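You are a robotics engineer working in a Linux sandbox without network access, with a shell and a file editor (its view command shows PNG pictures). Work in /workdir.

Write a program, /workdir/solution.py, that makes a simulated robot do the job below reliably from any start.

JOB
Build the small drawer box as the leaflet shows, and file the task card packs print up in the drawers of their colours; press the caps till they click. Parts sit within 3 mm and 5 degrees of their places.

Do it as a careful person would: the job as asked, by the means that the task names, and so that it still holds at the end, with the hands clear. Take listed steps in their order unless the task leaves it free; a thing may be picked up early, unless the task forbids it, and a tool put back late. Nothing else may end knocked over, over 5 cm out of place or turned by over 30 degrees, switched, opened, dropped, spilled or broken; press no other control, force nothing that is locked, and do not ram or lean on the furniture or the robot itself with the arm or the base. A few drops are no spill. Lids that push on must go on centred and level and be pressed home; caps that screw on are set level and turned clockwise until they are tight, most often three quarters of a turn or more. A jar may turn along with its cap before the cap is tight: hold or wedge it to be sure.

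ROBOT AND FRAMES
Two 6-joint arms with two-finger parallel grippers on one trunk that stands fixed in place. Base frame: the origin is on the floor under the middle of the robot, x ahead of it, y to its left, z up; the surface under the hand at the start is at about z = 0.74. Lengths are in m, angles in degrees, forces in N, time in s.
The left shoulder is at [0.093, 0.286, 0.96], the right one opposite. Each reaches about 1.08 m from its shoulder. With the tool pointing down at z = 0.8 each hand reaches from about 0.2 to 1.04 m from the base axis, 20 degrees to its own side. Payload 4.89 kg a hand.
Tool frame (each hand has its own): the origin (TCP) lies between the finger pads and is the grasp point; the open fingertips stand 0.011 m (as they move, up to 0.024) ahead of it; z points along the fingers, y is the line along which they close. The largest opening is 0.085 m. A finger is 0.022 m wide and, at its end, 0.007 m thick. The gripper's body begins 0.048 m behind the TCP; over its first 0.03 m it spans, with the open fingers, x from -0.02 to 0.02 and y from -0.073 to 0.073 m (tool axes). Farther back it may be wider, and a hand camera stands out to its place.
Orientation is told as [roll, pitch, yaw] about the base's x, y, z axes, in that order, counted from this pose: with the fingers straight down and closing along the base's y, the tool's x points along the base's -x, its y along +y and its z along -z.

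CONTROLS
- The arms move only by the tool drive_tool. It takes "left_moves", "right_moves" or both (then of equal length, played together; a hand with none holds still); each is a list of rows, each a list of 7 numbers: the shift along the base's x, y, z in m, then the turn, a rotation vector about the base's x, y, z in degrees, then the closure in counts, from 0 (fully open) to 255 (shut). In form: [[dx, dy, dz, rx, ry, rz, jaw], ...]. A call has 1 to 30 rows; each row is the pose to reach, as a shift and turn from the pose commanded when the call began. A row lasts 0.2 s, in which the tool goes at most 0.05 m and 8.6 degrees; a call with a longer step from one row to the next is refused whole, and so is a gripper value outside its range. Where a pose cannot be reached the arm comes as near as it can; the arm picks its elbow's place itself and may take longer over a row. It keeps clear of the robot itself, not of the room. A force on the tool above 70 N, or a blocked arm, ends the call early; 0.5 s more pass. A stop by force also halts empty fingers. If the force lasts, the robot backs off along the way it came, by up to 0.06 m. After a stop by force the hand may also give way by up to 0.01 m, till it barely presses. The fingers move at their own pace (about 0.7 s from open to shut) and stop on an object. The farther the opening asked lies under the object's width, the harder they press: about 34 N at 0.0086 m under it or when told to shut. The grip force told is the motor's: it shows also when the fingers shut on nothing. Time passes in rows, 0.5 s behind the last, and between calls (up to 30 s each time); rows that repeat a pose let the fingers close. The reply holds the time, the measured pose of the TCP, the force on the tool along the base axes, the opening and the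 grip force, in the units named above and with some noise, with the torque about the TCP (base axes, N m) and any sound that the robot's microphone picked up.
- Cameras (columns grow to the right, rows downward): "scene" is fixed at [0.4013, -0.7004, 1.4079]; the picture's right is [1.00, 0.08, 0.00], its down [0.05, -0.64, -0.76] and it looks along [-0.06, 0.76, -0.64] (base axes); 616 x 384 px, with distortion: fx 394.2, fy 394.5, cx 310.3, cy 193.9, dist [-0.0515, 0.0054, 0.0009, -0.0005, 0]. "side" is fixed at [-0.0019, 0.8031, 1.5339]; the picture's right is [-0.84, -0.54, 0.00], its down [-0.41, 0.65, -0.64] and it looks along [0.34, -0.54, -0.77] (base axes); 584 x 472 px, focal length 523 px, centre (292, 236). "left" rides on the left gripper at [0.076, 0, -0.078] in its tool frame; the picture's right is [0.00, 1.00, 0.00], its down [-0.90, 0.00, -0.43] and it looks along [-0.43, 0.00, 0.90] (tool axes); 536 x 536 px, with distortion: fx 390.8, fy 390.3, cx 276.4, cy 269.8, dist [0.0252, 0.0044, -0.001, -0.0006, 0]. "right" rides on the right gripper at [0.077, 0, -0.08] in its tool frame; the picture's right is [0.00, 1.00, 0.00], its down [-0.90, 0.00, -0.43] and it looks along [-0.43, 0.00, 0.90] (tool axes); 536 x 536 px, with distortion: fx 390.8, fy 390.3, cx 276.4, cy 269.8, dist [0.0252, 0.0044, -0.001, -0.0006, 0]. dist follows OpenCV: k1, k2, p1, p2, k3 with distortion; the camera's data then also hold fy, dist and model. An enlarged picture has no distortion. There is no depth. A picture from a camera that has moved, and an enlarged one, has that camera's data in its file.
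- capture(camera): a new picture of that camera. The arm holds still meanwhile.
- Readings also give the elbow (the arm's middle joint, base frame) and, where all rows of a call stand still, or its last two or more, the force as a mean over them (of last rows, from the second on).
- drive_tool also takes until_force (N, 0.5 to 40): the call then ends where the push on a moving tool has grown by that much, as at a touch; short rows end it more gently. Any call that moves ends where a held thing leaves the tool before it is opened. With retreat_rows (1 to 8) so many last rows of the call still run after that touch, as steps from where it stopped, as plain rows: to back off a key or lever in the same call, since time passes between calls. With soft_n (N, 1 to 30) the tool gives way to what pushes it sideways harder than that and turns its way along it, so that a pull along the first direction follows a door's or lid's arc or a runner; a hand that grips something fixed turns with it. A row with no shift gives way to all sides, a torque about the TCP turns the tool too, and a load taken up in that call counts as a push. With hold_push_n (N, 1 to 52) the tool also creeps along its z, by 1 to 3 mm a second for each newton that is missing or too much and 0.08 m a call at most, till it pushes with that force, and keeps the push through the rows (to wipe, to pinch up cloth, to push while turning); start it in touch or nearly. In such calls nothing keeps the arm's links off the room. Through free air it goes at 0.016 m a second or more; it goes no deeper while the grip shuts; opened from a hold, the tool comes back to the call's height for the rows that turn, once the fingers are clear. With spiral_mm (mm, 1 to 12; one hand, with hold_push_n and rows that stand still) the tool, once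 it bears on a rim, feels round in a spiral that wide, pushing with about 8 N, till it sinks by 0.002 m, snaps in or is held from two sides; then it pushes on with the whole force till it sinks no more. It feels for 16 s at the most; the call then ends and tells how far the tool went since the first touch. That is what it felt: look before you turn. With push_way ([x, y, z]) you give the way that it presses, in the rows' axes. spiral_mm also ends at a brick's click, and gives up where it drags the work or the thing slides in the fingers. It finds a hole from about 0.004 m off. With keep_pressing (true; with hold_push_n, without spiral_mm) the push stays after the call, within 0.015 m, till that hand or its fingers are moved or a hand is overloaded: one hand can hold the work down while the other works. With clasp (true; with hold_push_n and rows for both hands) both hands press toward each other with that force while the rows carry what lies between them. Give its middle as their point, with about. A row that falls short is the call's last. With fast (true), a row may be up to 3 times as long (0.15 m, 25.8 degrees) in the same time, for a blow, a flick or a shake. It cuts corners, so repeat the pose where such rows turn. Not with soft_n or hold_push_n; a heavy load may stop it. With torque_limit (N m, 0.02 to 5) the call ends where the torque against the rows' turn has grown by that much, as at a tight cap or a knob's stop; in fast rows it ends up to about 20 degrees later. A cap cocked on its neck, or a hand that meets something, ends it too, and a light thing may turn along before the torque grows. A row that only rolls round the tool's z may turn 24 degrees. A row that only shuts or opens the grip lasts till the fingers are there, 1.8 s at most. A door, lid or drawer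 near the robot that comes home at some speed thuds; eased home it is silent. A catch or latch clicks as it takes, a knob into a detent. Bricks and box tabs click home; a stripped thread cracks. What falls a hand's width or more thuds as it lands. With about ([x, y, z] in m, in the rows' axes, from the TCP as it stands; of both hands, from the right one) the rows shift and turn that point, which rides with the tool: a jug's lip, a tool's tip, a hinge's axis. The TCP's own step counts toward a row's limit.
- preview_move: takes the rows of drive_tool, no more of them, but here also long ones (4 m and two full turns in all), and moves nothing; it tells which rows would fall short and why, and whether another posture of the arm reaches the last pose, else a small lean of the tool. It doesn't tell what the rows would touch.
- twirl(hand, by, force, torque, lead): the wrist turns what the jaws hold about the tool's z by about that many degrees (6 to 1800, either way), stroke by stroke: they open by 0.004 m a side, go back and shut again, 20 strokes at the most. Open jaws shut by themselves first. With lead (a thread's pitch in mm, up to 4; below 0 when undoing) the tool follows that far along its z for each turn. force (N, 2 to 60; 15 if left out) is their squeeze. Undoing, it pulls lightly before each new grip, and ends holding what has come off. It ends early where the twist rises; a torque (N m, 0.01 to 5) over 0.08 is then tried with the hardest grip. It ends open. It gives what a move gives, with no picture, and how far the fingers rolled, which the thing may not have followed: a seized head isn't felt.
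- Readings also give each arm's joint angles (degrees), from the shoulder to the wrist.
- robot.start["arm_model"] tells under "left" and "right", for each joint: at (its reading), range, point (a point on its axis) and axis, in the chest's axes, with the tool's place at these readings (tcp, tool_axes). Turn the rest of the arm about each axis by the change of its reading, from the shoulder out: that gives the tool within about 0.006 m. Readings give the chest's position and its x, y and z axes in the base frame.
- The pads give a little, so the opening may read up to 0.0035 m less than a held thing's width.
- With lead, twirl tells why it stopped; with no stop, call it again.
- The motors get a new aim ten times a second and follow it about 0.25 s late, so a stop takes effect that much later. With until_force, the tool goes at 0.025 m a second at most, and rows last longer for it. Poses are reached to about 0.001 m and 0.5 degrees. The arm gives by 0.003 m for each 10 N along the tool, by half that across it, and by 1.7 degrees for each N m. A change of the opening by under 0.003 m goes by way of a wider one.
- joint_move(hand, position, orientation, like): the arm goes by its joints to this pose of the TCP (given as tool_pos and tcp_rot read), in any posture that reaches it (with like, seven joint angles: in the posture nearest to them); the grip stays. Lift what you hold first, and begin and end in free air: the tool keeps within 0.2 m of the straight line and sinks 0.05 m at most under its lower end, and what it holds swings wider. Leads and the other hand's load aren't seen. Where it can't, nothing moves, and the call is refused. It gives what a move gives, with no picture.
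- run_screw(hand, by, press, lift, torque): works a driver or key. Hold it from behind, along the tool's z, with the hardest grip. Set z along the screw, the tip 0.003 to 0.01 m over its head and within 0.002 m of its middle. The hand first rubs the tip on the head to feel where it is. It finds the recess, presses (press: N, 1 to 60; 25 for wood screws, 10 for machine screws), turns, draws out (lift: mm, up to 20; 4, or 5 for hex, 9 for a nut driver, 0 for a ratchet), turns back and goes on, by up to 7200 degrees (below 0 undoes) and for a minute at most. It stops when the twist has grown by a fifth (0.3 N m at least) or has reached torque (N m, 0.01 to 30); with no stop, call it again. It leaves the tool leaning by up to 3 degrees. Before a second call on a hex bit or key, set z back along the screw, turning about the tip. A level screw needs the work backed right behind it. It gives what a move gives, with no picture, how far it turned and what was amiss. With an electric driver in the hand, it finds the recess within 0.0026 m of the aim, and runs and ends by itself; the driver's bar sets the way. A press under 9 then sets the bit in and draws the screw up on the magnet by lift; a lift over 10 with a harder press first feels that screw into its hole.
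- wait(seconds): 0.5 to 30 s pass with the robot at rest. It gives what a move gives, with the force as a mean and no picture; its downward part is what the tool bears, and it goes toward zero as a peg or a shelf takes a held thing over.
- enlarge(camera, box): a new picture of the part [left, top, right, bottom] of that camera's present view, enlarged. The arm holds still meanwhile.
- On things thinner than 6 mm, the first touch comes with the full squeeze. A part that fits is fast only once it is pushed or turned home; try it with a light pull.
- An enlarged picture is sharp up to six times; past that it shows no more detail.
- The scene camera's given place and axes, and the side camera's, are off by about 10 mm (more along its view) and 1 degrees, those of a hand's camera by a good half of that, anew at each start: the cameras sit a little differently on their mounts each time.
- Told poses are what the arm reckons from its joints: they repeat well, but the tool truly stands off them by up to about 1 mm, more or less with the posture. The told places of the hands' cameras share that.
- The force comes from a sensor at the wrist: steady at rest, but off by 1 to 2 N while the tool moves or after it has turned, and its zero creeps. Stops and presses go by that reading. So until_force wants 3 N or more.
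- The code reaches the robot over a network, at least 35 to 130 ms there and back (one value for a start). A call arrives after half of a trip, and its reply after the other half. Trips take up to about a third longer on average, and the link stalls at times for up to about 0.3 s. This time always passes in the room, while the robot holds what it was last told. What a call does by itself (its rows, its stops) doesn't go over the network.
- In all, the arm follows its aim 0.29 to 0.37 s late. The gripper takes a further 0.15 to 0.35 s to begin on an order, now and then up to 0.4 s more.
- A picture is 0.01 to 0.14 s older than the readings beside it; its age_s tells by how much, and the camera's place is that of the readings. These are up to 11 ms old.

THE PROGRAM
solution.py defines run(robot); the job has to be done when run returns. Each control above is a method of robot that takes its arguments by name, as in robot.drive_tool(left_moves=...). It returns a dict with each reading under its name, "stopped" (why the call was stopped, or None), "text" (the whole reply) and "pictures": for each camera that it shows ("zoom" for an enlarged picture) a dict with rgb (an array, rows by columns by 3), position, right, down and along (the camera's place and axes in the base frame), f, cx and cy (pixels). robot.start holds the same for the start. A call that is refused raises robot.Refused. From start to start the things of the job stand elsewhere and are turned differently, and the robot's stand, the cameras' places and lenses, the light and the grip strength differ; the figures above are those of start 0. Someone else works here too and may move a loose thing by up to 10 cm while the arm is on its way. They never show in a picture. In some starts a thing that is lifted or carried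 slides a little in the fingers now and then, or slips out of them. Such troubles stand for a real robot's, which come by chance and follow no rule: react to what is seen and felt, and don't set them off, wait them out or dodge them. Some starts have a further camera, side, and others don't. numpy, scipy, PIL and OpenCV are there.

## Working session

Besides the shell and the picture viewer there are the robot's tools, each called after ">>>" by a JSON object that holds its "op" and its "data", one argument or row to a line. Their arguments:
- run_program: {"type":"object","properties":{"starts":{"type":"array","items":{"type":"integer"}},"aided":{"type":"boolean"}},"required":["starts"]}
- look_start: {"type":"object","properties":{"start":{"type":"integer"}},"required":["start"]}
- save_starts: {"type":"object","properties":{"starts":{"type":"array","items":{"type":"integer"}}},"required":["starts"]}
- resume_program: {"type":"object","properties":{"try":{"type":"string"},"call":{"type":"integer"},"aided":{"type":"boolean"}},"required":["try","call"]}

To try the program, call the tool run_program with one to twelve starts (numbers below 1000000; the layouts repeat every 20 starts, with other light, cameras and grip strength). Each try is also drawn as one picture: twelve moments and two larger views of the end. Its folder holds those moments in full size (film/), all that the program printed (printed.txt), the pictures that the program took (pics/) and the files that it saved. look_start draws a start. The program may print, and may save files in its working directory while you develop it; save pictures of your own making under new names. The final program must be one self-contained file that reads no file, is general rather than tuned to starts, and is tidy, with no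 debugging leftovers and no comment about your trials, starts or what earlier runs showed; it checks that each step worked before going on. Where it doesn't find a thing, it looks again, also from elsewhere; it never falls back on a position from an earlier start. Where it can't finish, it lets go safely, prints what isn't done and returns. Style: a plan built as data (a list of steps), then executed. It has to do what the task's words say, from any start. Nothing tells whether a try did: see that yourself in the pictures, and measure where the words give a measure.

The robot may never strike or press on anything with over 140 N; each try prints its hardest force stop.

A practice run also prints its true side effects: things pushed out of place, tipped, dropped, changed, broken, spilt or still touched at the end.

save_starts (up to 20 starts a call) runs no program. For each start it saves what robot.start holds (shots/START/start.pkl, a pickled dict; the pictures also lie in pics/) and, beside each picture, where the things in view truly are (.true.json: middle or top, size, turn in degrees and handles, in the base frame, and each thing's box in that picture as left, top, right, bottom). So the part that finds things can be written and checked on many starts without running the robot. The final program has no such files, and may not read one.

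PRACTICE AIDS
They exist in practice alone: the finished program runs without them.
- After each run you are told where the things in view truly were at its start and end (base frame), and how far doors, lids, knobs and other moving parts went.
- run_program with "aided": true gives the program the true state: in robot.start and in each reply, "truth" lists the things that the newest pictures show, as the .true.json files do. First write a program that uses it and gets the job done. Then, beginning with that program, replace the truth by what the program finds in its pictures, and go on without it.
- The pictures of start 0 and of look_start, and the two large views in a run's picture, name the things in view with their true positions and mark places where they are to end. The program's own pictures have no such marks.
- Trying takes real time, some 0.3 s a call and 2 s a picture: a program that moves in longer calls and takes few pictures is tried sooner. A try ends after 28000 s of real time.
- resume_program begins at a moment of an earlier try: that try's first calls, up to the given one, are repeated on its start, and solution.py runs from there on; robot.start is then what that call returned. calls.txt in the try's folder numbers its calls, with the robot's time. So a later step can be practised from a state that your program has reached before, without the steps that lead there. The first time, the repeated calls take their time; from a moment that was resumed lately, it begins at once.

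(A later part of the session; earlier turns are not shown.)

>>> {"op": "run_program", "data": {
  "starts": [0,1,2,4,7,13],
  "aided": true
}}

```text
start 0: the program ran to its end; ended at 1712 s after 1001 calls; force stops 0; side effects: none; picture: runs/023_start0/film.png
truly, at the start (base frame, m): drawer box frame middle [0.466, 0.11, 0.818], turned -79.0 degrees; side panel middle [0.485, -0.024, 0.81], turned -90.0 degrees; side panel middle [0.485, -0.104, 0.81], turned -90.0 degrees; back panel middle [0.485, -0.062, 0.81], turned -90.0 degrees; green card drawer middle [0.459, 0.341, 0.76], turned -52.0 degrees; green task card pack middle [0.36, -0.317, 0.752], turned -93.0 degrees; green task card pack middle [0.317, -0.106, 0.755], turned -67.0 degrees; yellow card drawer middle [0.26, 0.545, 0.76], turned 12.0 degrees; yellow task card pack middle [0.275, -0.031, 0.755], turned -92.0 degrees; yellow task card pack middle [0.37, -0.259, 0.755], turned -88.0 degrees; pink card drawer middle [0.416, 0.48, 0.76], turned -90.0 degrees; pink task card pack middle [0.248, -0.242, 0.755], turned -159.0 degrees; pink task card pack middle [0.295, 0.045, 0.752], turned 127.0 degrees; blue card drawer middle [0.289, 0.359, 0.76], turned 86.0 degrees; blue task card pack middle [0.243, 0.19, 0.749], turned 143.0 degrees; blue task card pack middle [0.37, -0.183, 0.755], turned -88.0 degrees
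truly, at the end (base frame, m): drawer box frame middle [0.427, 0.13, 0.818], turned -89.0 degrees; side panel middle [0.426, 0.184, 0.816], turned -89.0 degrees; side panel middle [0.427, 0.076, 0.816], turned 90.0 degrees; back panel middle [0.474, 0.131, 0.816], turned 1.0 degrees; green card drawer middle [0.417, 0.13, 0.766], turned -90.0 degrees; green task card pack middle [0.425, 0.105, 0.765], turned -90.0 degrees; green task card pack middle [0.425, 0.155, 0.765], turned -89.0 degrees; yellow card drawer middle [0.417, 0.13, 0.799], turned -90.0 degrees; yellow task card pack middle [0.426, 0.104, 0.798], turned -90.0 degrees; yellow task card pack middle [0.425, 0.155, 0.798], turned -90.0 degrees; pink card drawer middle [0.418, 0.13, 0.832], turned -89.0 degrees; pink task card pack middle [0.426, 0.156, 0.831], turned -90.0 degrees; pink task card pack middle [0.427, 0.105, 0.831], turned -90.0 degrees; blue card drawer middle [0.286, 0.129, 0.754], turned -89.0 degrees; blue task card pack middle [0.296, 0.103, 0.753], turned -89.0 degrees; blue task card pack middle [0.295, 0.153, 0.753], turned -90.0 degrees
While trying to slide in side panel 1: the side panel sticks in its grooves.
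While trying to file yellow pack 2: the yellow drawer is not where it was.
While trying to file pink pack 1: something slipped out of the right hand.
While trying to lay the blue drawer before the box: the blue drawer is not where it was seen.
While trying to lay the blue drawer before the box: the blue drawer does not lie where it was put.
While trying to file blue pack 2: the blue drawer is not where it was.
While trying to file blue pack 2: the blue drawer is not where it was.
While trying to file blue pack 2: the blue drawer is not where it was.
While trying to file blue pack 2: the blue drawer is not where it was.
While trying to slide in the blue drawer: the frame is not where it was.
While trying to find what has moved: the frame is not to be seen.
While trying to find what has moved: the frame is not to be seen.
While trying to find what has moved: the frame is not to be seen.
While trying to find what has moved: the frame is not to be seen.
While trying to find what has moved: the frame is not to be seen.
Not done: find what has moved.
Not done: slide in the blue drawer.
Not done: set the top plate on the pins.
Not done: press on cap 1.
Not done: press on cap 2.
Not done: press on cap 3.
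Not done: press on cap 4.

start 1: the program ran to its end; ended at 648 s after 388 calls; force stops 0; side effects: none; picture: runs/023_start1/film.png
truly, at the start (base frame, m): drawer box frame middle [0.417, -0.002, 0.818], turned -32.0 degrees; side panel middle [0.485, -0.174, 0.81], turned -90.0 degrees; side panel middle [0.485, -0.254, 0.81], turned -90.0 degrees; back panel middle [0.485, -0.212, 0.81], turned -90.0 degrees; green card drawer middle [0.416, 0.18, 0.76], turned -90.0 degrees; green task card pack middle [0.275, -0.333, 0.755], turned -92.0 degrees; green task card pack middle [0.28, -0.551, 0.749], turned 73.0 degrees; yellow card drawer middle [0.265, 0.37, 0.76], turned 123.0 degrees; yellow task card pack middle [0.261, 0.033, 0.749], turned -21.0 degrees; yellow task card pack middle [0.228, -0.23, 0.755], turned -87.0 degrees; pink card drawer middle [0.419, 0.399, 0.76], turned -96.0 degrees; pink task card pack middle [0.388, -0.31, 0.755], turned 81.0 degrees; pink task card pack middle [0.355, -0.129, 0.753], turned 100.0 degrees; blue card drawer middle [0.291, 0.18, 0.76], turned -90.0 degrees; blue task card pack middle [0.378, -0.485, 0.752], turned 136.0 degrees; blue task card pack middle [0.242, -0.076, 0.749], turned -142.0 degrees
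truly, at the end (base frame, m): drawer box frame middle [0.43, -0.002, 0.818], turned -91.0 degrees; side panel middle [0.431, 0.053, 0.816], turned -91.0 degrees; side panel middle [0.429, -0.056, 0.816], turned 89.0 degrees; back panel middle [0.477, -0.003, 0.816], turned -1.0 degrees; green card drawer middle [0.289, -0.001, 0.754], turned -91.0 degrees; green task card pack middle [0.298, -0.026, 0.753], turned -91.0 degrees; green task card pack middle [0.298, 0.025, 0.753], turned -91.0 degrees; yellow card drawer middle [0.265, 0.37, 0.76], turned 123.0 degrees; yellow task card pack middle [0.372, 0.29, 0.755], turned 69.0 degrees; yellow task card pack middle [0.228, -0.23, 0.755], turned -87.0 degrees; pink card drawer middle [0.419, 0.399, 0.76], turned -96.0 degrees; pink task card pack middle [0.388, -0.31, 0.755], turned 81.0 degrees; pink task card pack middle [0.355, -0.128, 0.753], turned 100.0 degrees; blue card drawer middle [0.291, 0.18, 0.76], turned -90.0 degrees; blue task card pack middle [0.378, -0.486, 0.752], turned 136.0 degrees; blue task card pack middle [0.312, -0.21, 0.755], turned 128.0 degrees
While trying to slide in the back panel: the back panel sticks in its grooves.
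While trying to slide in side panel 2: something slipped out of the right hand.
While trying to file green pack 1: the green drawer is not where it was.
While trying to file green pack 1: the green pack is not where it was seen.
While trying to slide in the green drawer: the right hand fell short.
While trying to slide in the green drawer: the right hand fell short.
While trying to slide in the green drawer: the right hand fell short.
While trying to slide in the green drawer: the right hand fell short.
While trying to slide in the green drawer: the right hand fell short.
While trying to take the hands away: the right hand fell short.
Not done: slide in the green drawer.
Not done: lay the yellow drawer before the box.
Not done: file yellow pack 1.
Not done: file yellow pack 2.
Not done: slide in the yellow drawer.
Not done: lay the pink drawer before the box.
Not done: file pink pack 1.
Not done: file pink pack 2.
Not done: slide in the pink drawer.
Not done: lay the blue drawer before the box.
Not done: file blue pack 1.
Not done: file blue pack 2.
Not done: slide in the blue drawer.
Not done: set the top plate on the pins.
Not done: press on cap 1.
Not done: press on cap 2.
Not done: press on cap 3.
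Not done: press on cap 4.
Not done: take the hands away.

start 2: the program ran to its end; ended at 1120 s after 646 calls; force stops 0; side effects: none; picture: runs/023_start2/film.png
truly, at the start (base frame, m): drawer box frame middle [0.472, 0.088, 0.818], turned -77.0 degrees; side panel middle [0.485, -0.074, 0.81], turned -90.0 degrees; side panel middle [0.485, -0.154, 0.81], turned -90.0 degrees; back panel middle [0.485, -0.112, 0.81], turned -90.0 degrees; green card drawer middle [0.416, 0.28, 0.76], turned -90.0 degrees; green task card pack middle [0.266, 0.073, 0.749], turned 122.0 degrees; green task card pack middle [0.524, -0.25, 0.755], turned 38.0 degrees; yellow card drawer middle [0.455, 0.476, 0.76], turned 94.0 degrees; yellow task card pack middle [0.302, -0.012, 0.749], turned 77.0 degrees; yellow task card pack middle [0.232, -0.434, 0.749], turned 150.0 degrees; pink card drawer middle [0.663, 0.432, 0.754], turned 174.0 degrees; pink task card pack middle [0.211, -0.274, 0.753], turned 11.0 degrees; pink task card pack middle [0.271, -0.075, 0.755], turned -87.0 degrees; blue card drawer middle [0.271, 0.237, 0.76], turned -19.0 degrees; blue task card pack middle [0.266, -0.193, 0.755], turned 83.0 degrees; blue task card pack middle [0.423, -0.239, 0.755], turned -79.0 degrees
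truly, at the end (base frame, m): drawer box frame middle [0.499, 0.069, 0.818], turned -90.0 degrees; side panel middle [0.498, 0.014, 0.816], turned 90.0 degrees; side panel middle [0.499, 0.124, 0.816], turned -90.0 degrees; back panel middle [0.546, 0.068, 0.816], turned 0.0 degrees; green card drawer middle [0.34, 0.069, 0.754], turned -91.0 degrees; green task card pack middle [0.355, 0.094, 0.753], turned -91.0 degrees; green task card pack middle [0.354, 0.045, 0.753], turned -91.0 degrees; yellow card drawer middle [0.455, 0.476, 0.76], turned 94.0 degrees; yellow task card pack middle [0.362, -0.178, 0.755], turned -13.0 degrees; yellow task card pack middle [0.232, -0.434, 0.749], turned 150.0 degrees; pink card drawer middle [0.663, 0.432, 0.754], turned 174.0 degrees; pink task card pack middle [0.211, -0.274, 0.753], turned 11.0 degrees; pink task card pack middle [0.271, -0.075, 0.755], turned -87.0 degrees; blue card drawer middle [0.271, 0.237, 0.76], turned -19.0 degrees; blue task card pack middle [0.266, -0.193, 0.755], turned 83.0 degrees; blue task card pack middle [0.423, -0.239, 0.755], turned -80.0 degrees
While trying to slide in the green drawer: the left hand fell short.
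While trying to slide in the green drawer: the frame is not where it was.
While trying to slide in the green drawer: the green drawer catches at the opening.
While trying to find what has moved: the green drawer is not to be seen.
While trying to lay the green drawer before the box: the left hand fell short.
While trying to slide in the green drawer: the frame is not where it was.
While trying to slide in the green drawer: the green drawer catches at the opening.
Not done: slide in the green drawer.
Not done: lay the yellow drawer before the box.
Not done: file yellow pack 1.
Not done: file yellow pack 2.
Not done: slide in the yellow drawer.
Not done: lay the pink drawer before the box.
Not done: file pink pack 1.
Not done: file pink pack 2.
Not done: slide in the pink drawer.
Not done: lay the blue drawer before the box.
Not done: file blue pack 1.
Not done: file blue pack 2.
Not done: slide in the blue drawer.
Not done: set the top plate on the pins.
Not done: press on cap 1.
Not done: press on cap 2.
Not done: press on cap 3.
Not done: press on cap 4.

start 4: the program ran to its end; ended at 747 s after 398 calls; force stops 0; side effects: none; picture: runs/023_start4/film.png
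truly, at the start (base frame, m): drawer box frame middle [0.461, 0.18, 0.818], turned -90.0 degrees; side panel middle [0.485, 0.026, 0.81], turned -90.0 degrees; side panel middle [0.485, -0.054, 0.81], turned -90.0 degrees; back panel middle [0.485, -0.012, 0.81], turned -90.0 degrees; green card drawer middle [0.567, 0.484, 0.758], turned -71.0 degrees; green task card pack middle [0.252, -0.161, 0.755], turned 26.0 degrees; green task card pack middle [0.451, -0.221, 0.755], turned 167.0 degrees; yellow card drawer middle [0.32, 0.516, 0.76], turned -69.0 degrees; yellow task card pack middle [0.228, 0.013, 0.755], turned -126.0 degrees; yellow task card pack middle [0.371, -0.256, 0.754], turned 15.0 degrees; pink card drawer middle [0.278, 0.236, 0.757], turned -46.0 degrees; pink task card pack middle [0.259, -0.277, 0.752], turned -122.0 degrees; pink task card pack middle [0.37, 0.019, 0.755], turned -88.0 degrees; blue card drawer middle [0.291, 0.38, 0.76], turned -90.0 degrees; blue task card pack middle [0.419, -0.12, 0.755], turned 108.0 degrees; blue task card pack middle [0.272, 0.104, 0.749], turned 137.0 degrees
truly, at the end (base frame, m): drawer box frame middle [0.439, 0.181, 0.818], turned -90.0 degrees; side panel middle [0.438, 0.236, 0.816], turned -90.0 degrees; side panel middle [0.439, 0.127, 0.816], turned 90.0 degrees; back panel middle [0.486, 0.182, 0.816], turned 0.0 degrees; green card drawer middle [0.299, 0.18, 0.754], turned -90.0 degrees; green task card pack middle [0.307, 0.206, 0.753], turned -90.0 degrees; green task card pack middle [0.307, 0.155, 0.753], turned -90.0 degrees; yellow card drawer middle [0.32, 0.516, 0.76], turned -69.0 degrees; yellow task card pack middle [0.228, 0.013, 0.755], turned -126.0 degrees;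 yellow task card pack middle [0.371, -0.256, 0.754], turned 15.0 degrees; pink card drawer middle [0.429, 0.392, 0.76], turned -46.0 degrees; pink task card pack middle [0.259, -0.277, 0.752], turned -122.0 degrees; pink task card pack middle [0.37, 0.019, 0.755], turned -88.0 degrees; blue card drawer middle [0.292, 0.38, 0.76], turned -90.0 degrees; blue task card pack middle [0.419, -0.12, 0.755], turned 108.0 degrees; blue task card pack middle [0.329, -0.065, 0.755], turned 47.0 degrees
While trying to slide in the back panel: the back panel sticks in its grooves.
While trying to file green pack 2: the green drawer is not where it was.
While trying to file green pack 2: the green drawer is not where it was.
While trying to slide in the green drawer: the right hand fell short.
While trying to slide in the green drawer: the right hand fell short.
While trying to slide in the green drawer: the right hand fell short.
While trying to slide in the green drawer: the right hand fell short.
While trying to slide in the green drawer: the right hand fell short.
Not done: slide in the green drawer.
Not done: lay the yellow drawer before the box.
Not done: file yellow pack 1.
Not done: file yellow pack 2.
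Not done: slide in the yellow drawer.
Not done: lay the pink drawer before the box.
Not done: file pink pack 1.
Not done: file pink pack 2.
Not done: slide in the pink drawer.
Not done: lay the blue drawer before the box.
Not done: file blue pack 1.
Not done: file blue pack 2.
Not done: slide in the blue drawer.
Not done: set the top plate on the pins.
Not done: press on cap 1.
Not done: press on cap 2.
Not done: press on cap 3.
Not done: press on cap 4.

start 7: the program ran to its end; ended at 359 s after 197 calls; force stops 0; side effects: none; picture: runs/023_start7/film.png
truly, at the start (base frame, m): drawer box frame middle [0.418, 0.149, 0.818], turned -91.0 degrees; side panel middle [0.485, -0.024, 0.81], turned -90.0 degrees; side panel middle [0.485, -0.104, 0.81], turned -90.0 degrees; back panel middle [0.485, -0.062, 0.81], turned -90.0 degrees; green card drawer middle [0.261, 0.19, 0.754], turned -91.0 degrees; green task card pack middle [0.24, -0.173, 0.755], turned 31.0 degrees; green task card pack middle [0.456, -0.392, 0.749], turned -59.0 degrees; yellow card drawer middle [0.269, 0.538, 0.76], turned 20.0 degrees; yellow task card pack middle [0.311, -0.039, 0.755], turned 35.0 degrees; yellow task card pack middle [0.298, -0.333, 0.752], turned -179.0 degrees; pink card drawer middle [0.435, 0.53, 0.76], turned -92.0 degrees; pink task card pack middle [0.221, -0.275, 0.754], turned -66.0 degrees; pink task card pack middle [0.517, -0.151, 0.755], turned -99.0 degrees; blue card drawer middle [0.254, 0.337, 0.76], turned 130.0 degrees; blue task card pack middle [0.268, 0.073, 0.749], turned 162.0 degrees; blue task card pack middle [0.389, -0.231, 0.755], turned -77.0 degrees
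truly, at the end (base frame, m): drawer box frame middle [0.418, 0.149, 0.818], turned -91.0 degrees; side panel middle [0.485, -0.024, 0.81], turned -90.0 degrees; side panel middle [0.485, -0.104, 0.81], turned -90.0 degrees; back panel middle [0.485, -0.062, 0.81], turned -90.0 degrees; green card drawer middle [0.666, -0.129, 0.754], turned -91.0 degrees; green task card pack middle [0.24, -0.173, 0.755], turned 31.0 degrees; green task card pack middle [0.456, -0.392, 0.749], turned -59.0 degrees; yellow card drawer middle [0.269, 0.538, 0.76], turned 20.0 degrees; yellow task card pack middle [0.311, -0.039, 0.755], turned 35.0 degrees; yellow task card pack middle [0.298, -0.333, 0.752], turned -179.0 degrees; pink card drawer middle [0.435, 0.53, 0.76], turned -92.0 degrees; pink task card pack middle [0.221, -0.275, 0.754], turned -66.0 degrees; pink task card pack middle [0.517, -0.151, 0.755], turned -99.0 degrees; blue card drawer middle [0.254, 0.337, 0.76], turned 130.0 degrees; blue task card pack middle [0.357, -0.13, 0.755], turned -108.0 degrees; blue task card pack middle [0.389, -0.231, 0.755], turned -77.0 degrees
While trying to stand the frame with its front to the robot: the cap is not where it was seen.
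While trying to stand the frame with its front to the robot: the left hand fell short.
While trying to stand the frame with its front to the robot: the left hand fell short.
While trying to stand the frame with its front to the robot: the left hand fell short.
While trying to stand the frame with its front to the robot: the cap is not where it was seen.
Not done: stand the frame with its front to the robot.
Not done: slide in the back panel.
Not done: slide in side panel 1.
Not done: slide in side panel 2.
Not done: lay the green drawer before the box.
Not done: file green pack 1.
Not done: file green pack 2.
Not done: slide in the green drawer.
Not done: lay the yellow drawer before the box.
Not done: file yellow pack 1.
Not done: file yellow pack 2.
Not done: slide in the yellow drawer.
Not done: lay the pink drawer before the box.
Not done: file pink pack 1.
Not done: file pink pack 2.
Not done: slide in the pink drawer.
Not done: lay the blue drawer before the box.
Not done: file blue pack 1.
Not done: file blue pack 2.
Not done: slide in the blue drawer.
Not done: set the top plate on the pins.
Not done: press on cap 1.
Not done: press on cap 2.
Not done: press on cap 3.
Not done: press on cap 4.

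start 13: the program ran to its end; ended at 407 s after 203 calls; force stops 0; side effects: none; picture: runs/023_start13/film.png
truly, at the start (base frame, m): drawer box frame middle [0.528, 0.155, 0.818], turned -96.0 degrees; side panel middle [0.535, -0.024, 0.81], turned -90.0 degrees; side panel middle [0.535, -0.104, 0.81], turned -90.0 degrees; back panel middle [0.535, -0.062, 0.81], turned -90.0 degrees; green card drawer middle [0.483, 0.328, 0.76], turned -89.0 degrees; green task card pack middle [0.423, 0.027, 0.752], turned 93.0 degrees; green task card pack middle [0.281, -0.314, 0.753], turned 98.0 degrees; yellow card drawer middle [0.307, 0.552, 0.76], turned -34.0 degrees; yellow task card pack middle [0.332, 0.022, 0.753], turned -75.0 degrees; yellow task card pack middle [0.303, -0.097, 0.755], turned 132.0 degrees; pink card drawer middle [0.625, 0.415, 0.758], turned -87.0 degrees; pink task card pack middle [0.309, -0.228, 0.755], turned 90.0 degrees; pink task card pack middle [0.396, 0.126, 0.749], turned 27.0 degrees; blue card drawer middle [0.341, 0.347, 0.76], turned -17.0 degrees; blue task card pack middle [0.485, -0.381, 0.749], turned -106.0 degrees; blue task card pack middle [0.42, -0.183, 0.755], turned -88.0 degrees
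truly, at the end (base frame, m): drawer box frame middle [0.528, 0.155, 0.818], turned -96.0 degrees; side panel middle [0.535, -0.024, 0.81], turned -90.0 degrees; side panel middle [0.535, -0.104, 0.81], turned -90.0 degrees; back panel middle [0.535, -0.062, 0.81], turned -90.0 degrees; green card drawer middle [0.483, 0.328, 0.76], turned -89.0 degrees; green task card pack middle [0.423, 0.027, 0.752], turned 93.0 degrees; green task card pack middle [0.281, -0.314, 0.753], turned 98.0 degrees; yellow card drawer middle [0.307, 0.552, 0.76], turned -34.0 degrees; yellow task card pack middle [0.332, 0.022, 0.753], turned -75.0 degrees; yellow task card pack middle [0.303, -0.097, 0.755], turned 132.0 degrees; pink card drawer middle [0.625, 0.415, 0.758], turned -87.0 degrees; pink task card pack middle [0.309, -0.228, 0.755], turned 90.0 degrees; pink task card pack middle [0.396, 0.126, 0.749], turned 27.0 degrees; blue card drawer middle [0.341, 0.347, 0.76], turned -17.0 degrees; blue task card pack middle [0.485, -0.381, 0.749], turned -106.0 degrees; blue task card pack middle [0.42, -0.183, 0.755], turned -88.0 degrees
While trying to find the parts: a cap is not to be seen.
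While trying to find the parts: a cap is not to be seen.
While trying to find the parts: the right hand fell short.
While trying to find the parts: the right hand fell short.
While trying to find the parts: the right hand fell short.
Not done: find the parts.
Not done: find what has moved.
Not done: stand the frame with its front to the robot.
Not done: slide in the back panel.
Not done: slide in side panel 1.
Not done: slide in side panel 2.
Not done: lay the green drawer before the box.
Not done: file green pack 1.
Not done: file green pack 2.
Not done: slide in the green drawer.
Not done: lay the yellow drawer before the box.
Not done: file yellow pack 1.
Not done: file yellow pack 2.
Not done: slide in the yellow drawer.
Not done: lay the pink drawer before the box.
Not done: file pink pack 1.
Not done: file pink pack 2.
Not done: slide in the pink drawer.
Not done: lay the blue drawer before the box.
Not done: file blue pack 1.
Not done: file blue pack 2.
Not done: slide in the blue drawer.
Not done: set the top plate on the pins.
Not done: press on cap 1.
Not done: press on cap 2.
Not done: press on cap 3.
Not done: press on cap 4.
```

```bash
cd /workdir; grep -H "^END" runs/023*/log.txt
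```

```text
runs/023_start0/log.txt:END t=1912 cpu=118 pics=275 {'drive_tool': (591, 1425), 'capture': (182, 201), 'preview_move': (135, 57), 'enlarge': (93, 96)}
runs/023_start1/log.txt:END t=761 cpu=67 pics=91 {'drive_tool': (240, 544), 'capture': (47, 56), 'preview_move': (57, 28), 'enlarge': (44, 46)}
runs/023_start13/log.txt:END t=442 cpu=52 pics=80 {'drive_tool': (101, 265), 'capture': (58, 69), 'preview_move': (22, 13), 'enlarge': (22, 22)}
runs/023_start2/log.txt:END t=1320 cpu=107 pics=168 {'drive_tool': (404, 954), 'capture': (91, 109), 'preview_move': (74, 42), 'enlarge': (77, 85)}
runs/023_start4/log.txt:END t=798 cpu=58 pics=94 {'drive_tool': (244, 587), 'capture': (45, 52), 'preview_move': (60, 27), 'enlarge': (49, 51)}
runs/023_start7/log.txt:END t=424 cpu=53 pics=54 {'drive_tool': (117, 264), 'capture': (37, 46), 'preview_move': (26, 21), 'enlarge': (17, 18)}
```

```bash
cd /workdir && ls && wc -l src/*.py && cat src/a_core.py
```

```text
__pycache__
build.sh
cal.py
cal2.py
dev.py
devtail.py
dims.py
ed.py
extra.py
fing.py
grid.py
lg.sh
m2.py
m3.py
m4.py
m5.py
m6.py
meas1.py
mkstate.py
mock.py
mont.py
off.py
pics
runs
sf.py
shots
solution.py
src
st
start0
t1.py
t2.py
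t3.py
t4.py
t5.py
tab.py
v
x0.py
  239 src/a_core.py
  290 src/b_vision.py
  141 src/c_parts.py
  135 src/d_find.py
  322 src/e_bench.py
  449 src/f_job.py
 1576 total
"""Builds the card drawer box and files the task card packs in it.

Lengths are in mm and angles in degrees; poses are 4 x 4 matrices in the base frame.
"""
import itertools
from collections import Counter
from dataclasses import dataclass, field
from functools import cached_property, lru_cache

import cv2
import numpy as np
from scipy.optimize import least_squares
from scipy.spatial.transform import Rotation

# ---------------------------------------------------------------- poses


def shift(x=0.0, y=0.0, z=0.0):
    pose = np.eye(4)
    pose[:3, 3] = x, y, z
    return pose


def turn(x=0.0, y=0.0, z=0.0):
    pose = np.eye(4)
    pose[:3, :3] = cv2.Rodrigues(np.radians([x, y, z]))[0]
    return pose


def inverse(pose):
    return np.linalg.inv(pose)


def apply(pose, points):
    return np.asarray(points, float) @ pose[:3, :3].T + pose[:3, 3]


def unit(vectors):
    return vectors / np.maximum(np.linalg.norm(vectors, axis=-1, keepdims=True), 1e-9)


def wrap(angle, period=360.0):
    return (angle + period / 2) % period - period / 2


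def rotation_of(pose):
    return Rotation.from_matrix(pose[:3, :3]).as_rotvec(degrees=True)


def yaw_of(pose):
    return np.degrees(np.arctan2(pose[1, 0] - pose[0, 1], pose[0, 0] + pose[1, 1]))


def tilt_of(pose):
    return np.degrees(np.arccos(np.clip(pose[2, 2], -1, 1)))


def level(x, y, z, yaw=0.0):
    return shift(x, y, z) @ turn(z=yaw)


def raised(pose, height):
    return shift(z=height) @ pose


def distance(a, b):
    return np.linalg.norm(a[:3, 3] - b[:3, 3])


def angle(a, b):
    return np.linalg.norm(rotation_of(a @ inverse(b)))


def between(a, b, step, swing):
    """Poses on the straight way from a to b, at most step and swing apart."""
    move, spin = b[:3, 3] - a[:3, 3], rotation_of(inverse(a) @ b)
    count = int(max(np.linalg.norm(move) / step, np.linalg.norm(spin) / swing)) + 1
    return [shift(*move * k / count) @ a @ turn(*spin * k / count) for k in range(1, count + 1)]


# ---------------------------------------------------------------- hands

DOWN = turn(y=180)
FULL_GAP = 85.3
CAMERA_LEAN = 25.5
CAMERA_MOUNT = shift(77, 0, -80) @ turn(y=-CAMERA_LEAN) @ turn(z=90)


class Setback(Exception):
    """A step did not work out; it may be tried again."""


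def tool_pose(x, y, z, yaw=0.0, lean=0.0):
    """The tool pointing down; a positive lean takes the wrist away from the camera's side."""
    return shift(x, y, z) @ turn(z=yaw) @ turn(y=lean) @ DOWN


def fingertip(gap):
    """How far the fingertips stand ahead of the tool's origin at this opening."""
    return np.sqrt(57.5 ** 2 - (gap / 2 - 5.7) ** 2) - 33.1


def skin(solid, spacing):
    """Points all over a solid's faces."""
    spans = [np.linspace(a, b, int(np.ceil((b - a) / spacing)) + 1) for a, b in solid.T]
    points = np.array(list(itertools.product(*spans)))
    return points[((points == solid[0]) | (points == solid[1])).any(axis=1)]


@lru_cache(maxsize=None)
def gripper_points(gap):
    """Points on the fingers, the gripper's body and the camera, in the tool's frame."""
    y, z = gap / 2, fingertip(gap)
    finger = np.vstack([skin(box(11, (y, y + 7.5), (z, z - 38)), 6), skin(box(8, (y, y + 15), (z - 20, z - 45)), 9),
                        skin(box(14, (y, y + 30), (z - 45, z - 62)), 12), skin(box(20, (0, 64 + gap / 9), (z - 64, -90)), 14)])
    body = [box(45, 45, (-85, -200)), box((-52, 0), 20, (-65, -105)), box((60, 105), 22, (-70, -115))]
    return np.vstack([finger, finger * [1, -1, 1], *(skin(solid, 18) for solid in body)])


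class Hand:
    """One arm with its gripper and camera."""

    def __init__(self, robot, name):
        self.robot, self.name = robot, name
        self.side = 1 if name == "left" else -1
        self.base = np.array([60.0, 420.0 * self.side])
        self.mount = CAMERA_MOUNT
        self.white = np.ones(3)
        self.lens = robot.start["pictures"][name]
        self.jaw, self.load, self.source, self.clicks = 0, None, None, 0
        self.read(robot.start)

    def read(self, reply):
        self.pose = shift(*np.multiply(reply[self.name + "_tool_pos"], 1000))
        spin = Rotation.from_euler("xyz", reply[self.name + "_tcp_rot"], degrees=True)
        self.pose[:3, :3] = spin.as_matrix() @ DOWN[:3, :3]
        self.gap = reply[self.name + "_finger_gap"] * 1000
        self.force = np.array(reply[self.name + "_wrist_force"])
        self.stopped, self.text = reply["stopped"], reply["text"]
        heard = str(reply.get("heard"))
        self.clicks += heard.count("snap") - heard.count("pop")

    def rows(self, poses):
        rows, spin = [], np.zeros(3)
        for pose in poses:
            short = rotation_of(pose @ inverse(self.pose))
            spin = min(short, short - 360 * unit(short), key=lambda way: np.linalg.norm(way - spin))
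            rows.append([*(pose[:3, 3] - self.pose[:3, 3]) / 1000, *spin, self.jaw])
        return {self.name + "_moves": np.round(rows, 6).tolist()}

    def drive(self, poses, **options):
        """Plays one row for each pose, till they are done or the robot stops."""
        poses = list(poses)
        while poses:
            count = next((k for k, pose in enumerate(poses[:30]) if angle(pose, self.pose) > 170), 30)
            lead_in = between(self.pose, poses[0], 49.5, 8.5)[:-1]
            if lead_in:
                poses = lead_in + poses
                continue
            self.read(self.robot.drive_tool(**self.rows(poses[:count]), **options))
            last, poses = poses[:count][-1], poses[count:]
            if f"{self.name} hand out of reach" in self.text and (distance(last, self.pose) > 8 or angle(last, self.pose) > 3):
                raise Setback(f"the {self.name} hand fell short")
            if self.stopped and "left the tool" in self.stopped:
                raise Setback(f"something slipped out of the {self.name} hand")
            if self.stopped and not options:
                raise Setback(f"the {self.name} hand was {self.stopped}")
            if self.stopped:
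                return

    def move(self, pose, step=45.0, rest=2, **options):
        self.drive(between(self.pose, pose, step, 8) + [pose] * rest, **options)

    def set_gap(self, gap):
        """Sets the opening that the next rows ask for."""
        self.jaw = round(float(np.interp(gap, [0, 18.4, 42.3, 65.2, FULL_GAP], [255, 200, 130, 60, 0])))

    def grip(self, gap):
        self.set_gap(gap)
        self.drive([self.pose])

    def rise(self, height):
        """Goes straight up and then opens fully."""
        self.move(raised(self.pose, height), step=25, rest=0)
        self.grip(FULL_GAP)

    def heading(self, pose):
        """The tool's yaw at which the wrist joint is in the middle of its range."""
        x, y = apply(pose, [0, 0, -240])[:2] - self.base
        return np.degrees(np.arctan2(y, x) + self.side * np.arcsin(min(1.0, 133 / np.hypot(x, y))))

    def wrist(self, pose):
        return wrap(yaw_of(pose @ DOWN) - self.heading(pose))

    def reaches(self, pose):
        wrist = apply(pose, [0, 0, -240])
        return (np.interp(wrist[2], [1010, 1190], [285, 210]) < np.linalg.norm(wrist[:2] - self.base)
                and np.linalg.norm(wrist - [*self.base, 960]) < 855 and abs(self.wrist(pose)) < 168)

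    def swing(self, a, b):
        """Poses from a to b that turn the way the wrist allows and keep off the arm's own base.

        A held thing turns about its own middle.
        """
        pivot = shift(*apply(self.load.offset, self.load.kind.middle)) if self.load else np.eye(4)
        yaws = [self.heading(pose) + self.wrist(pose) for pose in (a, b)]
        leans = [rotation_of(turn(z=-yaw) @ pose @ DOWN) for yaw, pose in zip(yaws, (a, b))]
        start, end = (a @ pivot)[:3, 3], (b @ pivot)[:3, 3]
        nearest = min(290, *(np.linalg.norm(apply(pose, [0, 0, -240])[:2] - self.base) for pose in (a, b)))
        count = int(max(distance(a, b) / 42, (abs(yaws[1] - yaws[0]) + np.linalg.norm(leans[1] - leans[0])) / 8.3)) + 1
        poses = [a]
        for share in np.arange(1, count + 1) / count:
            yaw, lean = yaws[0] + share * (yaws[1] - yaws[0]), leans[0] + share * (leans[1] - leans[0])
            pose = level(*start + share * (end - start), yaw) @ turn(*lean) @ DOWN @ inverse(pivot)
            out = apply(pose, [0, 0, -240])[:2] - self.base
            poses += between(poses[-1], shift(*out * max(0, nearest / np.linalg.norm(out) - 1)) @ pose, 49, 8.4)
        return poses[1:]

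    def previews(self, *poses):
        """Whether the arm can go through these poses from where it is."""
        way = [pose for a, b in zip((self.pose, *poses), poses) for pose in self.swing(a, b)[::-6][::-1]]
        try:
            return "fall short" not in self.robot.preview_move(**self.rows(way[-30:]))["text"]
        except self.robot.Refused:
            return True

    def look(self, points=None):
        """A picture from where the hand is, enlarged round these points if there are any."""
        if points is not None:
            local = apply(inverse(self.pose @ self.mount), points)
            pixels = local[:, :2] / np.maximum(local[:, 2:], 1) * self.lens["f"] + [self.lens["cx"], self.lens["cy"]]
            size = len(self.lens["rgb"])
            low, high = pixels.min(axis=0).clip(0, size), pixels.max(axis=0).clip(0, size)
            width = int(max(*(high - low), size / 5))
            if width < 0.85 * size:
                left, top = ((low + high - width) / 2).clip(0, size - width).astype(int).tolist()
                reply = self.robot.enlarge(camera=self.name, box=[left, top, left + width, top + width])
                return View(self, reply["pictures"]["zoom"])
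        return View(self, self.robot.capture(camera=self.name)["pictures"][self.name])
```

```bash
cd /workdir && cat src/b_vision.py
```

```text
# ---------------------------------------------------------------- shapes

def box(x, y, z):
    """A solid given by its span along each axis; a single number spans both ways from zero."""
    return np.array([sorted(span) if np.ndim(span) else (-span, span) for span in (x, y, z)], float).T


def corners(solid):
    return np.array(list(itertools.product(*solid.T)))


def edges(*solids):
    lines = {(tuple(a), tuple(b)) for solid in solids for a, b in itertools.combinations(corners(solid), 2)
             if np.count_nonzero(a != b) == 1}
    return sorted(lines)


def ring(x, y, z, radius, count=12):
    points = [(x + radius * np.cos(a), y + radius * np.sin(a), z) for a in np.linspace(0, 2 * np.pi, count + 1)]
    return list(zip(points, points[1:]))


class Shape:
    """Solids that take up room and hide what is behind them, and the edges to look for."""

    def __init__(self, solids, lines, spacing=3.0):
        self.solids = np.array(solids).reshape(-1, 2, 3)
        points, tangents = [], []
        for a, b in np.array(lines, float):
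            count = max(1, round(np.linalg.norm(b - a) / spacing))
            points += [a + (b - a) * (k + 0.5) / count for k in range(count)]
            tangents += [unit(b - a)] * count
        self.points, self.tangents = np.array(points), np.array(tangents)

    def hides(self, pose, eye, points):
        eye, points = apply(inverse(pose), eye), apply(inverse(pose), points)
        rays = (points - eye)[:, None] + 1e-9
        low, high = (self.solids[:, 0] + 0.02 - eye) / rays, (self.solids[:, 1] - 0.02 - eye) / rays
        enter, leave = np.minimum(low, high).max(axis=2), np.maximum(low, high).min(axis=2)
        return ((enter < leave) & (enter < 1) & (leave > 0)).any(axis=1)


# ---------------------------------------------------------------- pictures

def sample(image, pixels):
    return cv2.remap(image, pixels.astype(np.float32), None, cv2.INTER_LINEAR, borderMode=cv2.BORDER_REPLICATE)


class View:
    """A picture of a hand's camera, free of distortion, with the tool's pose at that moment."""

    def __init__(self, hand, picture):
        self.hand, self.tool, self.gap = hand, hand.pose.copy(), hand.gap
        self.focal = np.array([picture["f"], picture.get("fy", picture["f"])])
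        self.centre = np.array([picture["cx"], picture["cy"]]) - 0.5
        self.rgb = np.asarray(picture["rgb"], np.float32)
        self.size = np.array(self.rgb.shape[1::-1])
        if picture.get("dist") is not None:
            lens = np.eye(3)
            lens[[0, 1], [0, 1]], lens[:2, 2] = self.focal, self.centre
            maps = cv2.initUndistortRectifyMap(lens, np.array(picture["dist"], float), None, lens,
                                               tuple(self.size.tolist()), cv2.CV_32FC1)
            self.rgb = cv2.remap(self.rgb, *maps, cv2.INTER_CUBIC, borderMode=cv2.BORDER_REPLICATE).clip(0, 255)
        self.tone = cv2.GaussianBlur(self.rgb, (0, 0), 0.7)

    @property
    def camera(self):
        return self.tool @ self.hand.mount

    @property
    def eye(self):
        return self.camera[:3, 3]

    @cached_property
    def shades(self):
        """Hue, strength of colour and lightness, measured against the table."""
        return cv2.split(cv2.cvtColor(np.float32(self.tone / self.hand.white), cv2.COLOR_RGB2HSV))

    @cached_property
    def steepness(self):
        """A weight for each pixel that is high where it looks straight down past the fingers."""
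        rays = self.rays(np.dstack(np.meshgrid(*map(np.arange, self.size))))
        return np.float32(np.clip(-rays[..., 2], 0, 1) ** 8 * self.open_area())

    def project(self, points):
        local = apply(inverse(self.camera), points)
        return local[..., :2] / np.maximum(local[..., 2:], 1) * self.focal + self.centre

    def rays(self, pixels):
        flat = (np.asarray(pixels, float) - self.centre) / self.focal
        return unit(np.concatenate([flat, np.ones_like(flat[..., :1])], axis=-1) @ self.camera[:3, :3].T)

    def at_height(self, pixels, z):
        rays = self.rays(pixels)
        return self.eye + rays * (z - self.eye[2]) / np.minimum(rays[..., 2:], -1e-3)

    def outline(self, *clouds):
        """A mask of what the hulls of these point clouds cover."""
        mask = np.zeros(self.rgb.shape[:2], np.uint8)
        for cloud in clouds:
            pixels = np.round(self.project(cloud).clip(-9000, 9000)).astype(np.int32)
            cv2.fillConvexPoly(mask, cv2.convexHull(pixels), 1)
        return mask

    def open_area(self):
        """A mask of the picture without its border and the hand's own fingers."""
        y, z = self.gap / 2, fingertip(self.gap)
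        pad = corners(box(12, (y - 0.8, y + 8.5), (z + 1, z - 39)))
        back = corners(box(9, (y, y + 16), (z - 8, z - 45)))
        link = np.vstack([corners(box(15, (y - 1, y + 20), (z - 35, -45))), corners(box(15, (y - 4, 80), (z - 44, -50)))])
        mask = 1 - self.outline(*(apply(self.tool, part * [1, side, 1]) for part in (pad, back, link) for side in (1, -1)))
        mask[:4], mask[-4:], mask[:, :4], mask[:, -4:] = 0, 0, 0, 0
        return mask

    def edge_table(self, pixels, normals, reach):
        """For half-pixel steps along each normal: where the nearest colour edge is, and how clear."""
        steps = np.arange(-2 * reach, 2 * reach + 1) / 2
        line = pixels[:, None] + steps[None, :, None] * normals[:, None]
        along = normals[:, None, ::-1] * [1, -1]
        colour = np.mean([sample(self.tone, line + k * along) for k in (-2, -1, 0, 1, 2)], axis=0)
        light = cv2.blur(colour.mean(axis=2), (11, 1))
        slope = np.linalg.norm(np.gradient(colour, axis=1), axis=2) * 2
        before, after = np.roll(slope, 1, axis=1), np.roll(slope, -1, axis=1)
        clarity = slope / (slope + 4 + 0.06 * light)
        peak = (slope > before) & (slope >= after) & (slope > 2 + 0.015 * light)
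        peak &= slope > 0.3 * cv2.dilate(slope, np.ones((1, 13), np.uint8))
        peak[:, [0, -1]] = False
        place = steps + 0.25 * (after - before) / np.maximum(2 * slope - before - after, 1e-6)
        index = np.arange(len(steps))
        left = np.maximum.accumulate(np.where(peak, index, -9999), axis=1)
        right = np.minimum.accumulate(np.where(peak, index, 9999)[:, ::-1], axis=1)[:, ::-1]
        nearest = np.where(index - left <= right - index, left, right).clip(0, len(steps) - 1)
        return np.take_along_axis(np.where(peak, place, 999), nearest, 1), np.take_along_axis(clarity, nearest, 1)


def nudge(change):
    return shift(*change[:3]) @ turn(*change[3:6])


def edge_samples(shape, pose, view, others, past_fingers):
    """The shape's edge points that this view shows, with their pixels and normals."""
    points = apply(pose, shape.points)
    pixels = view.project(points)
    along = view.project(apply(pose, shape.points + shape.tangents)) - pixels
    seen = ((pixels > 4) & (pixels < view.size - 5)).all(axis=1)
    seen &= np.abs(np.sum(unit(points - view.eye) * (shape.tangents @ pose[:3, :3].T), axis=1)) < 0.997
    if past_fingers:
        seen &= sample(view.open_area(), pixels[None])[0] > 0
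    for other, place in [(shape, pose), *others]:
        seen &= ~other.hides(place, view.eye, points)
    return shape.points[seen], pixels[seen], unit(along[seen, ::-1] * [-1, 1])


@dataclass
class Fit:
    pose: np.ndarray
    support: float = 0.0
    matches: list = field(default_factory=list)

    @property
    def evidence(self):
        """The number of edge points that were found, less twice those that were not."""
        return sum(len(points) for _, points, _, _ in self.matches) * (3 - 2 / max(self.support, 0.1))


def fit(shape, guess, views, spread, others=(), axes=np.eye(4), past_fingers=True):
    """Moves the shape from the guess till its edges lie on those of the pictures.

    spread tells how far off the guess may be along and about the given axes of the shape.
    """
    def placed(change):
        return guess @ axes @ nudge(change * spread) @ inverse(axes)

    spread = np.maximum(np.array(spread, float), 1e-3)
    total, result = np.zeros(6), Fit(guess)
    for tries, reach, widths in ((400, 45, (4, 3, 2, 1.5, 1, 1)), (40, 10, (2, 1.5, 1, 1, 0.8)), (1, 5, (1, 0.8, 0.8, 0.8))):
        pose = placed(total)
        found = [(view, *edge_samples(shape, pose, view, others, past_fingers)) for view in views]
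        found = [entry for entry in found if len(entry[1])]
        if sum(len(entry[1]) for entry in found) < 6:
            return result
        slopes = np.vstack([
            np.stack([np.sum((view.project(apply(placed(total + 0.01 * axis), points)) - pixels)
                             * normals, axis=1) * 100 for axis in np.eye(6)], axis=1)
            for view, points, pixels, normals in found])
        places, clarity = (np.vstack(part) for part in zip(*(view.edge_table(*rest, reach) for view, _, *rest in found)))
        # One pixel, or as many as 0.3 mm take up in a close view.
        grain = np.concatenate([np.maximum(1, 0.3 * view.focal[0] / np.linalg.norm(apply(pose, points) - view.eye, axis=1))
                                for view, points, _, _ in found])
        rows = np.arange(len(slopes))

        def match(changes, width):
            offsets = changes @ slopes.T
            columns = np.round(2 * (offsets + reach)).astype(int).clip(0, 4 * reach)
            misses = (places[rows, columns] - offsets) / grain
            return misses, clarity[rows, columns] * np.exp(-0.5 * (misses / width) ** 2)

        def best(changes, width, count):
            scores = match(changes, width)[1].mean(axis=1) - 0.004 * np.sum((total + changes) ** 2, axis=1)
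            return changes[np.argsort(-scores)[:count]]

        changes = np.random.default_rng(0).normal(size=(10 * tries - 9, 6)) * (0.8 if tries > 100 else 0.25)
        changes[0] = 0
        changes = np.vstack([changes[:1], best(changes, widths[0], tries // 5)])
        design = slopes / grain[:, None]
        products = (design[:, :, None] * design[:, None, :]).reshape(-1, 36)
        for width in widths:
            misses, weights = match(changes, width)
            normal = (weights @ products).reshape(-1, 6, 6) + np.eye(6)
            changes = changes + np.linalg.solve(normal, ((weights * misses) @ design - total - changes)[..., None])[..., 0]
        change = best(changes, widths[-1], 1)
        misses = match(change, 1)[0][0]
        total = total + change[0]
        good, offsets = np.abs(misses) < 1.1, misses * grain + slopes @ change[0]
        ends = np.cumsum([len(entry[1]) for entry in found])[:-1]
        matches = [(view, points[ok], (pixels + normals * offset[:, None])[ok], normals[ok])
                   for (view, points, pixels, normals), ok, offset in zip(found, np.split(good, ends), np.split(offsets, ends))]
        result = Fit(placed(total), good.mean(), matches)
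    return result


# ---------------------------------------------------------------- camera calibration

PAD = FULL_GAP / 2
PAD_LINES = [((-5, PAD, 11), (7, PAD, 11)), ((-10.9, PAD, 5), (-10.9, PAD, -12)), ((11, PAD + 1.6, 6), (11, PAD + 1.6, -23)),
             *[((10, PAD + 0.7, 9.1), (10, PAD + 1.8, 9.1))] * 5]
PAD_EDGES = Shape([], [np.multiply(line, [1, side, 1]) for line in PAD_LINES for side in (1, -1)], spacing=0.7)


def feature_pairs(views):
    """Pixels that show the same spot, for each two views."""
    sift = cv2.SIFT_create(contrastThreshold=0.015, enable_precise_upscale=True)
    features = []
    for view in views:
        grey = view.rgb.mean(axis=2)
        grey = (grey * 220 / np.percentile(grey, 97)).clip(0, 255).astype(np.uint8)
        keys, codes = sift.detectAndCompute(grey, cv2.erode(view.open_area(), np.ones((9, 9), np.uint8)))
        if len(keys) > 8:
            features.append((view, np.array([key.pt for key in keys]), codes))
    pairs = []
    for (a, spots_a, codes_a), (b, spots_b, codes_b) in itertools.combinations(features, 2):
        alike = [first for first, second in cv2.BFMatcher().knnMatch(codes_a, codes_b, k=2)
                 if first.distance < 0.72 * second.distance]
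        if len(alike) > 5 and np.linalg.norm(a.eye - b.eye) > 40:
            pairs.append((a, b, spots_a[[m.queryIdx for m in alike]], spots_b[[m.trainIdx for m in alike]]))
    return pairs


def ray_misses(a, b, pixels_a, pixels_b):
    """By how many pixels the rays of two views pass each other."""
    way, rays_b = unit(b.eye - a.eye), b.rays(pixels_b)
    plane_a, plane_b = np.cross(way, a.rays(pixels_a)), np.cross(way, rays_b)
    return a.focal[0] * np.sum(plane_a * rays_b, axis=1) / np.sqrt(np.sum(plane_a ** 2 + plane_b ** 2, axis=1))


def crossings(a, b, pixels_a, pixels_b):
    rays_a, rays_b = a.rays(pixels_a), b.rays(pixels_b)
    across = np.cross(rays_b, np.cross(rays_a, rays_b))
    return a.eye + rays_a * ((across @ (b.eye - a.eye)) / (np.sum(rays_a * across, axis=1) + 1e-12))[:, None]


def calibrate(hand, views):
    """Finds how the camera sits on the hand, from the open fingers and from spots seen twice.

    Gives those spots' places.
    """
    still = View(hand, {"f": views[0].focal[0], "fy": views[0].focal[1], "cx": views[0].centre[0] + 0.5,
                        "cy": views[0].centre[1] + 0.5, "rgb": np.mean([view.rgb for view in views], axis=0)})
    still.tool = np.eye(4)
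    pads = fit(PAD_EDGES, np.eye(4), [still], (5, 5, 5, 0.3, 0.3, 0.6), past_fingers=False)
    if pads.support < 0.6:
        raise Setback(f"the {hand.name} camera does not show its fingers")
    _, points, pixels, normals = pads.matches[0]
    first = hand.mount = inverse(pads.pose) @ hand.mount
    pairs = feature_pairs(views)

    def misses(change):
        hand.mount = first @ nudge(change)
        at_pads = np.sum((still.project(points) - pixels) * normals, axis=1)
        return np.concatenate([0.7 * at_pads, *(ray_misses(*pair) for pair in pairs)])

    change = np.zeros(6)
    for limit, scale in ((15, 1.5), (2, 0.4), (1, 0.3)):
        keep = [np.abs(ray_misses(*pair)) < limit for pair in pairs]
        pairs = [(a, b, at_a[ok], at_b[ok]) for (a, b, at_a, at_b), ok in zip(pairs, keep) if ok.sum() > 3]
        change = least_squares(misses, change, loss="cauchy", f_scale=scale, xtol=1e-4).x
        misses(change)
    return np.vstack([crossings(*pair) for pair in pairs])
```

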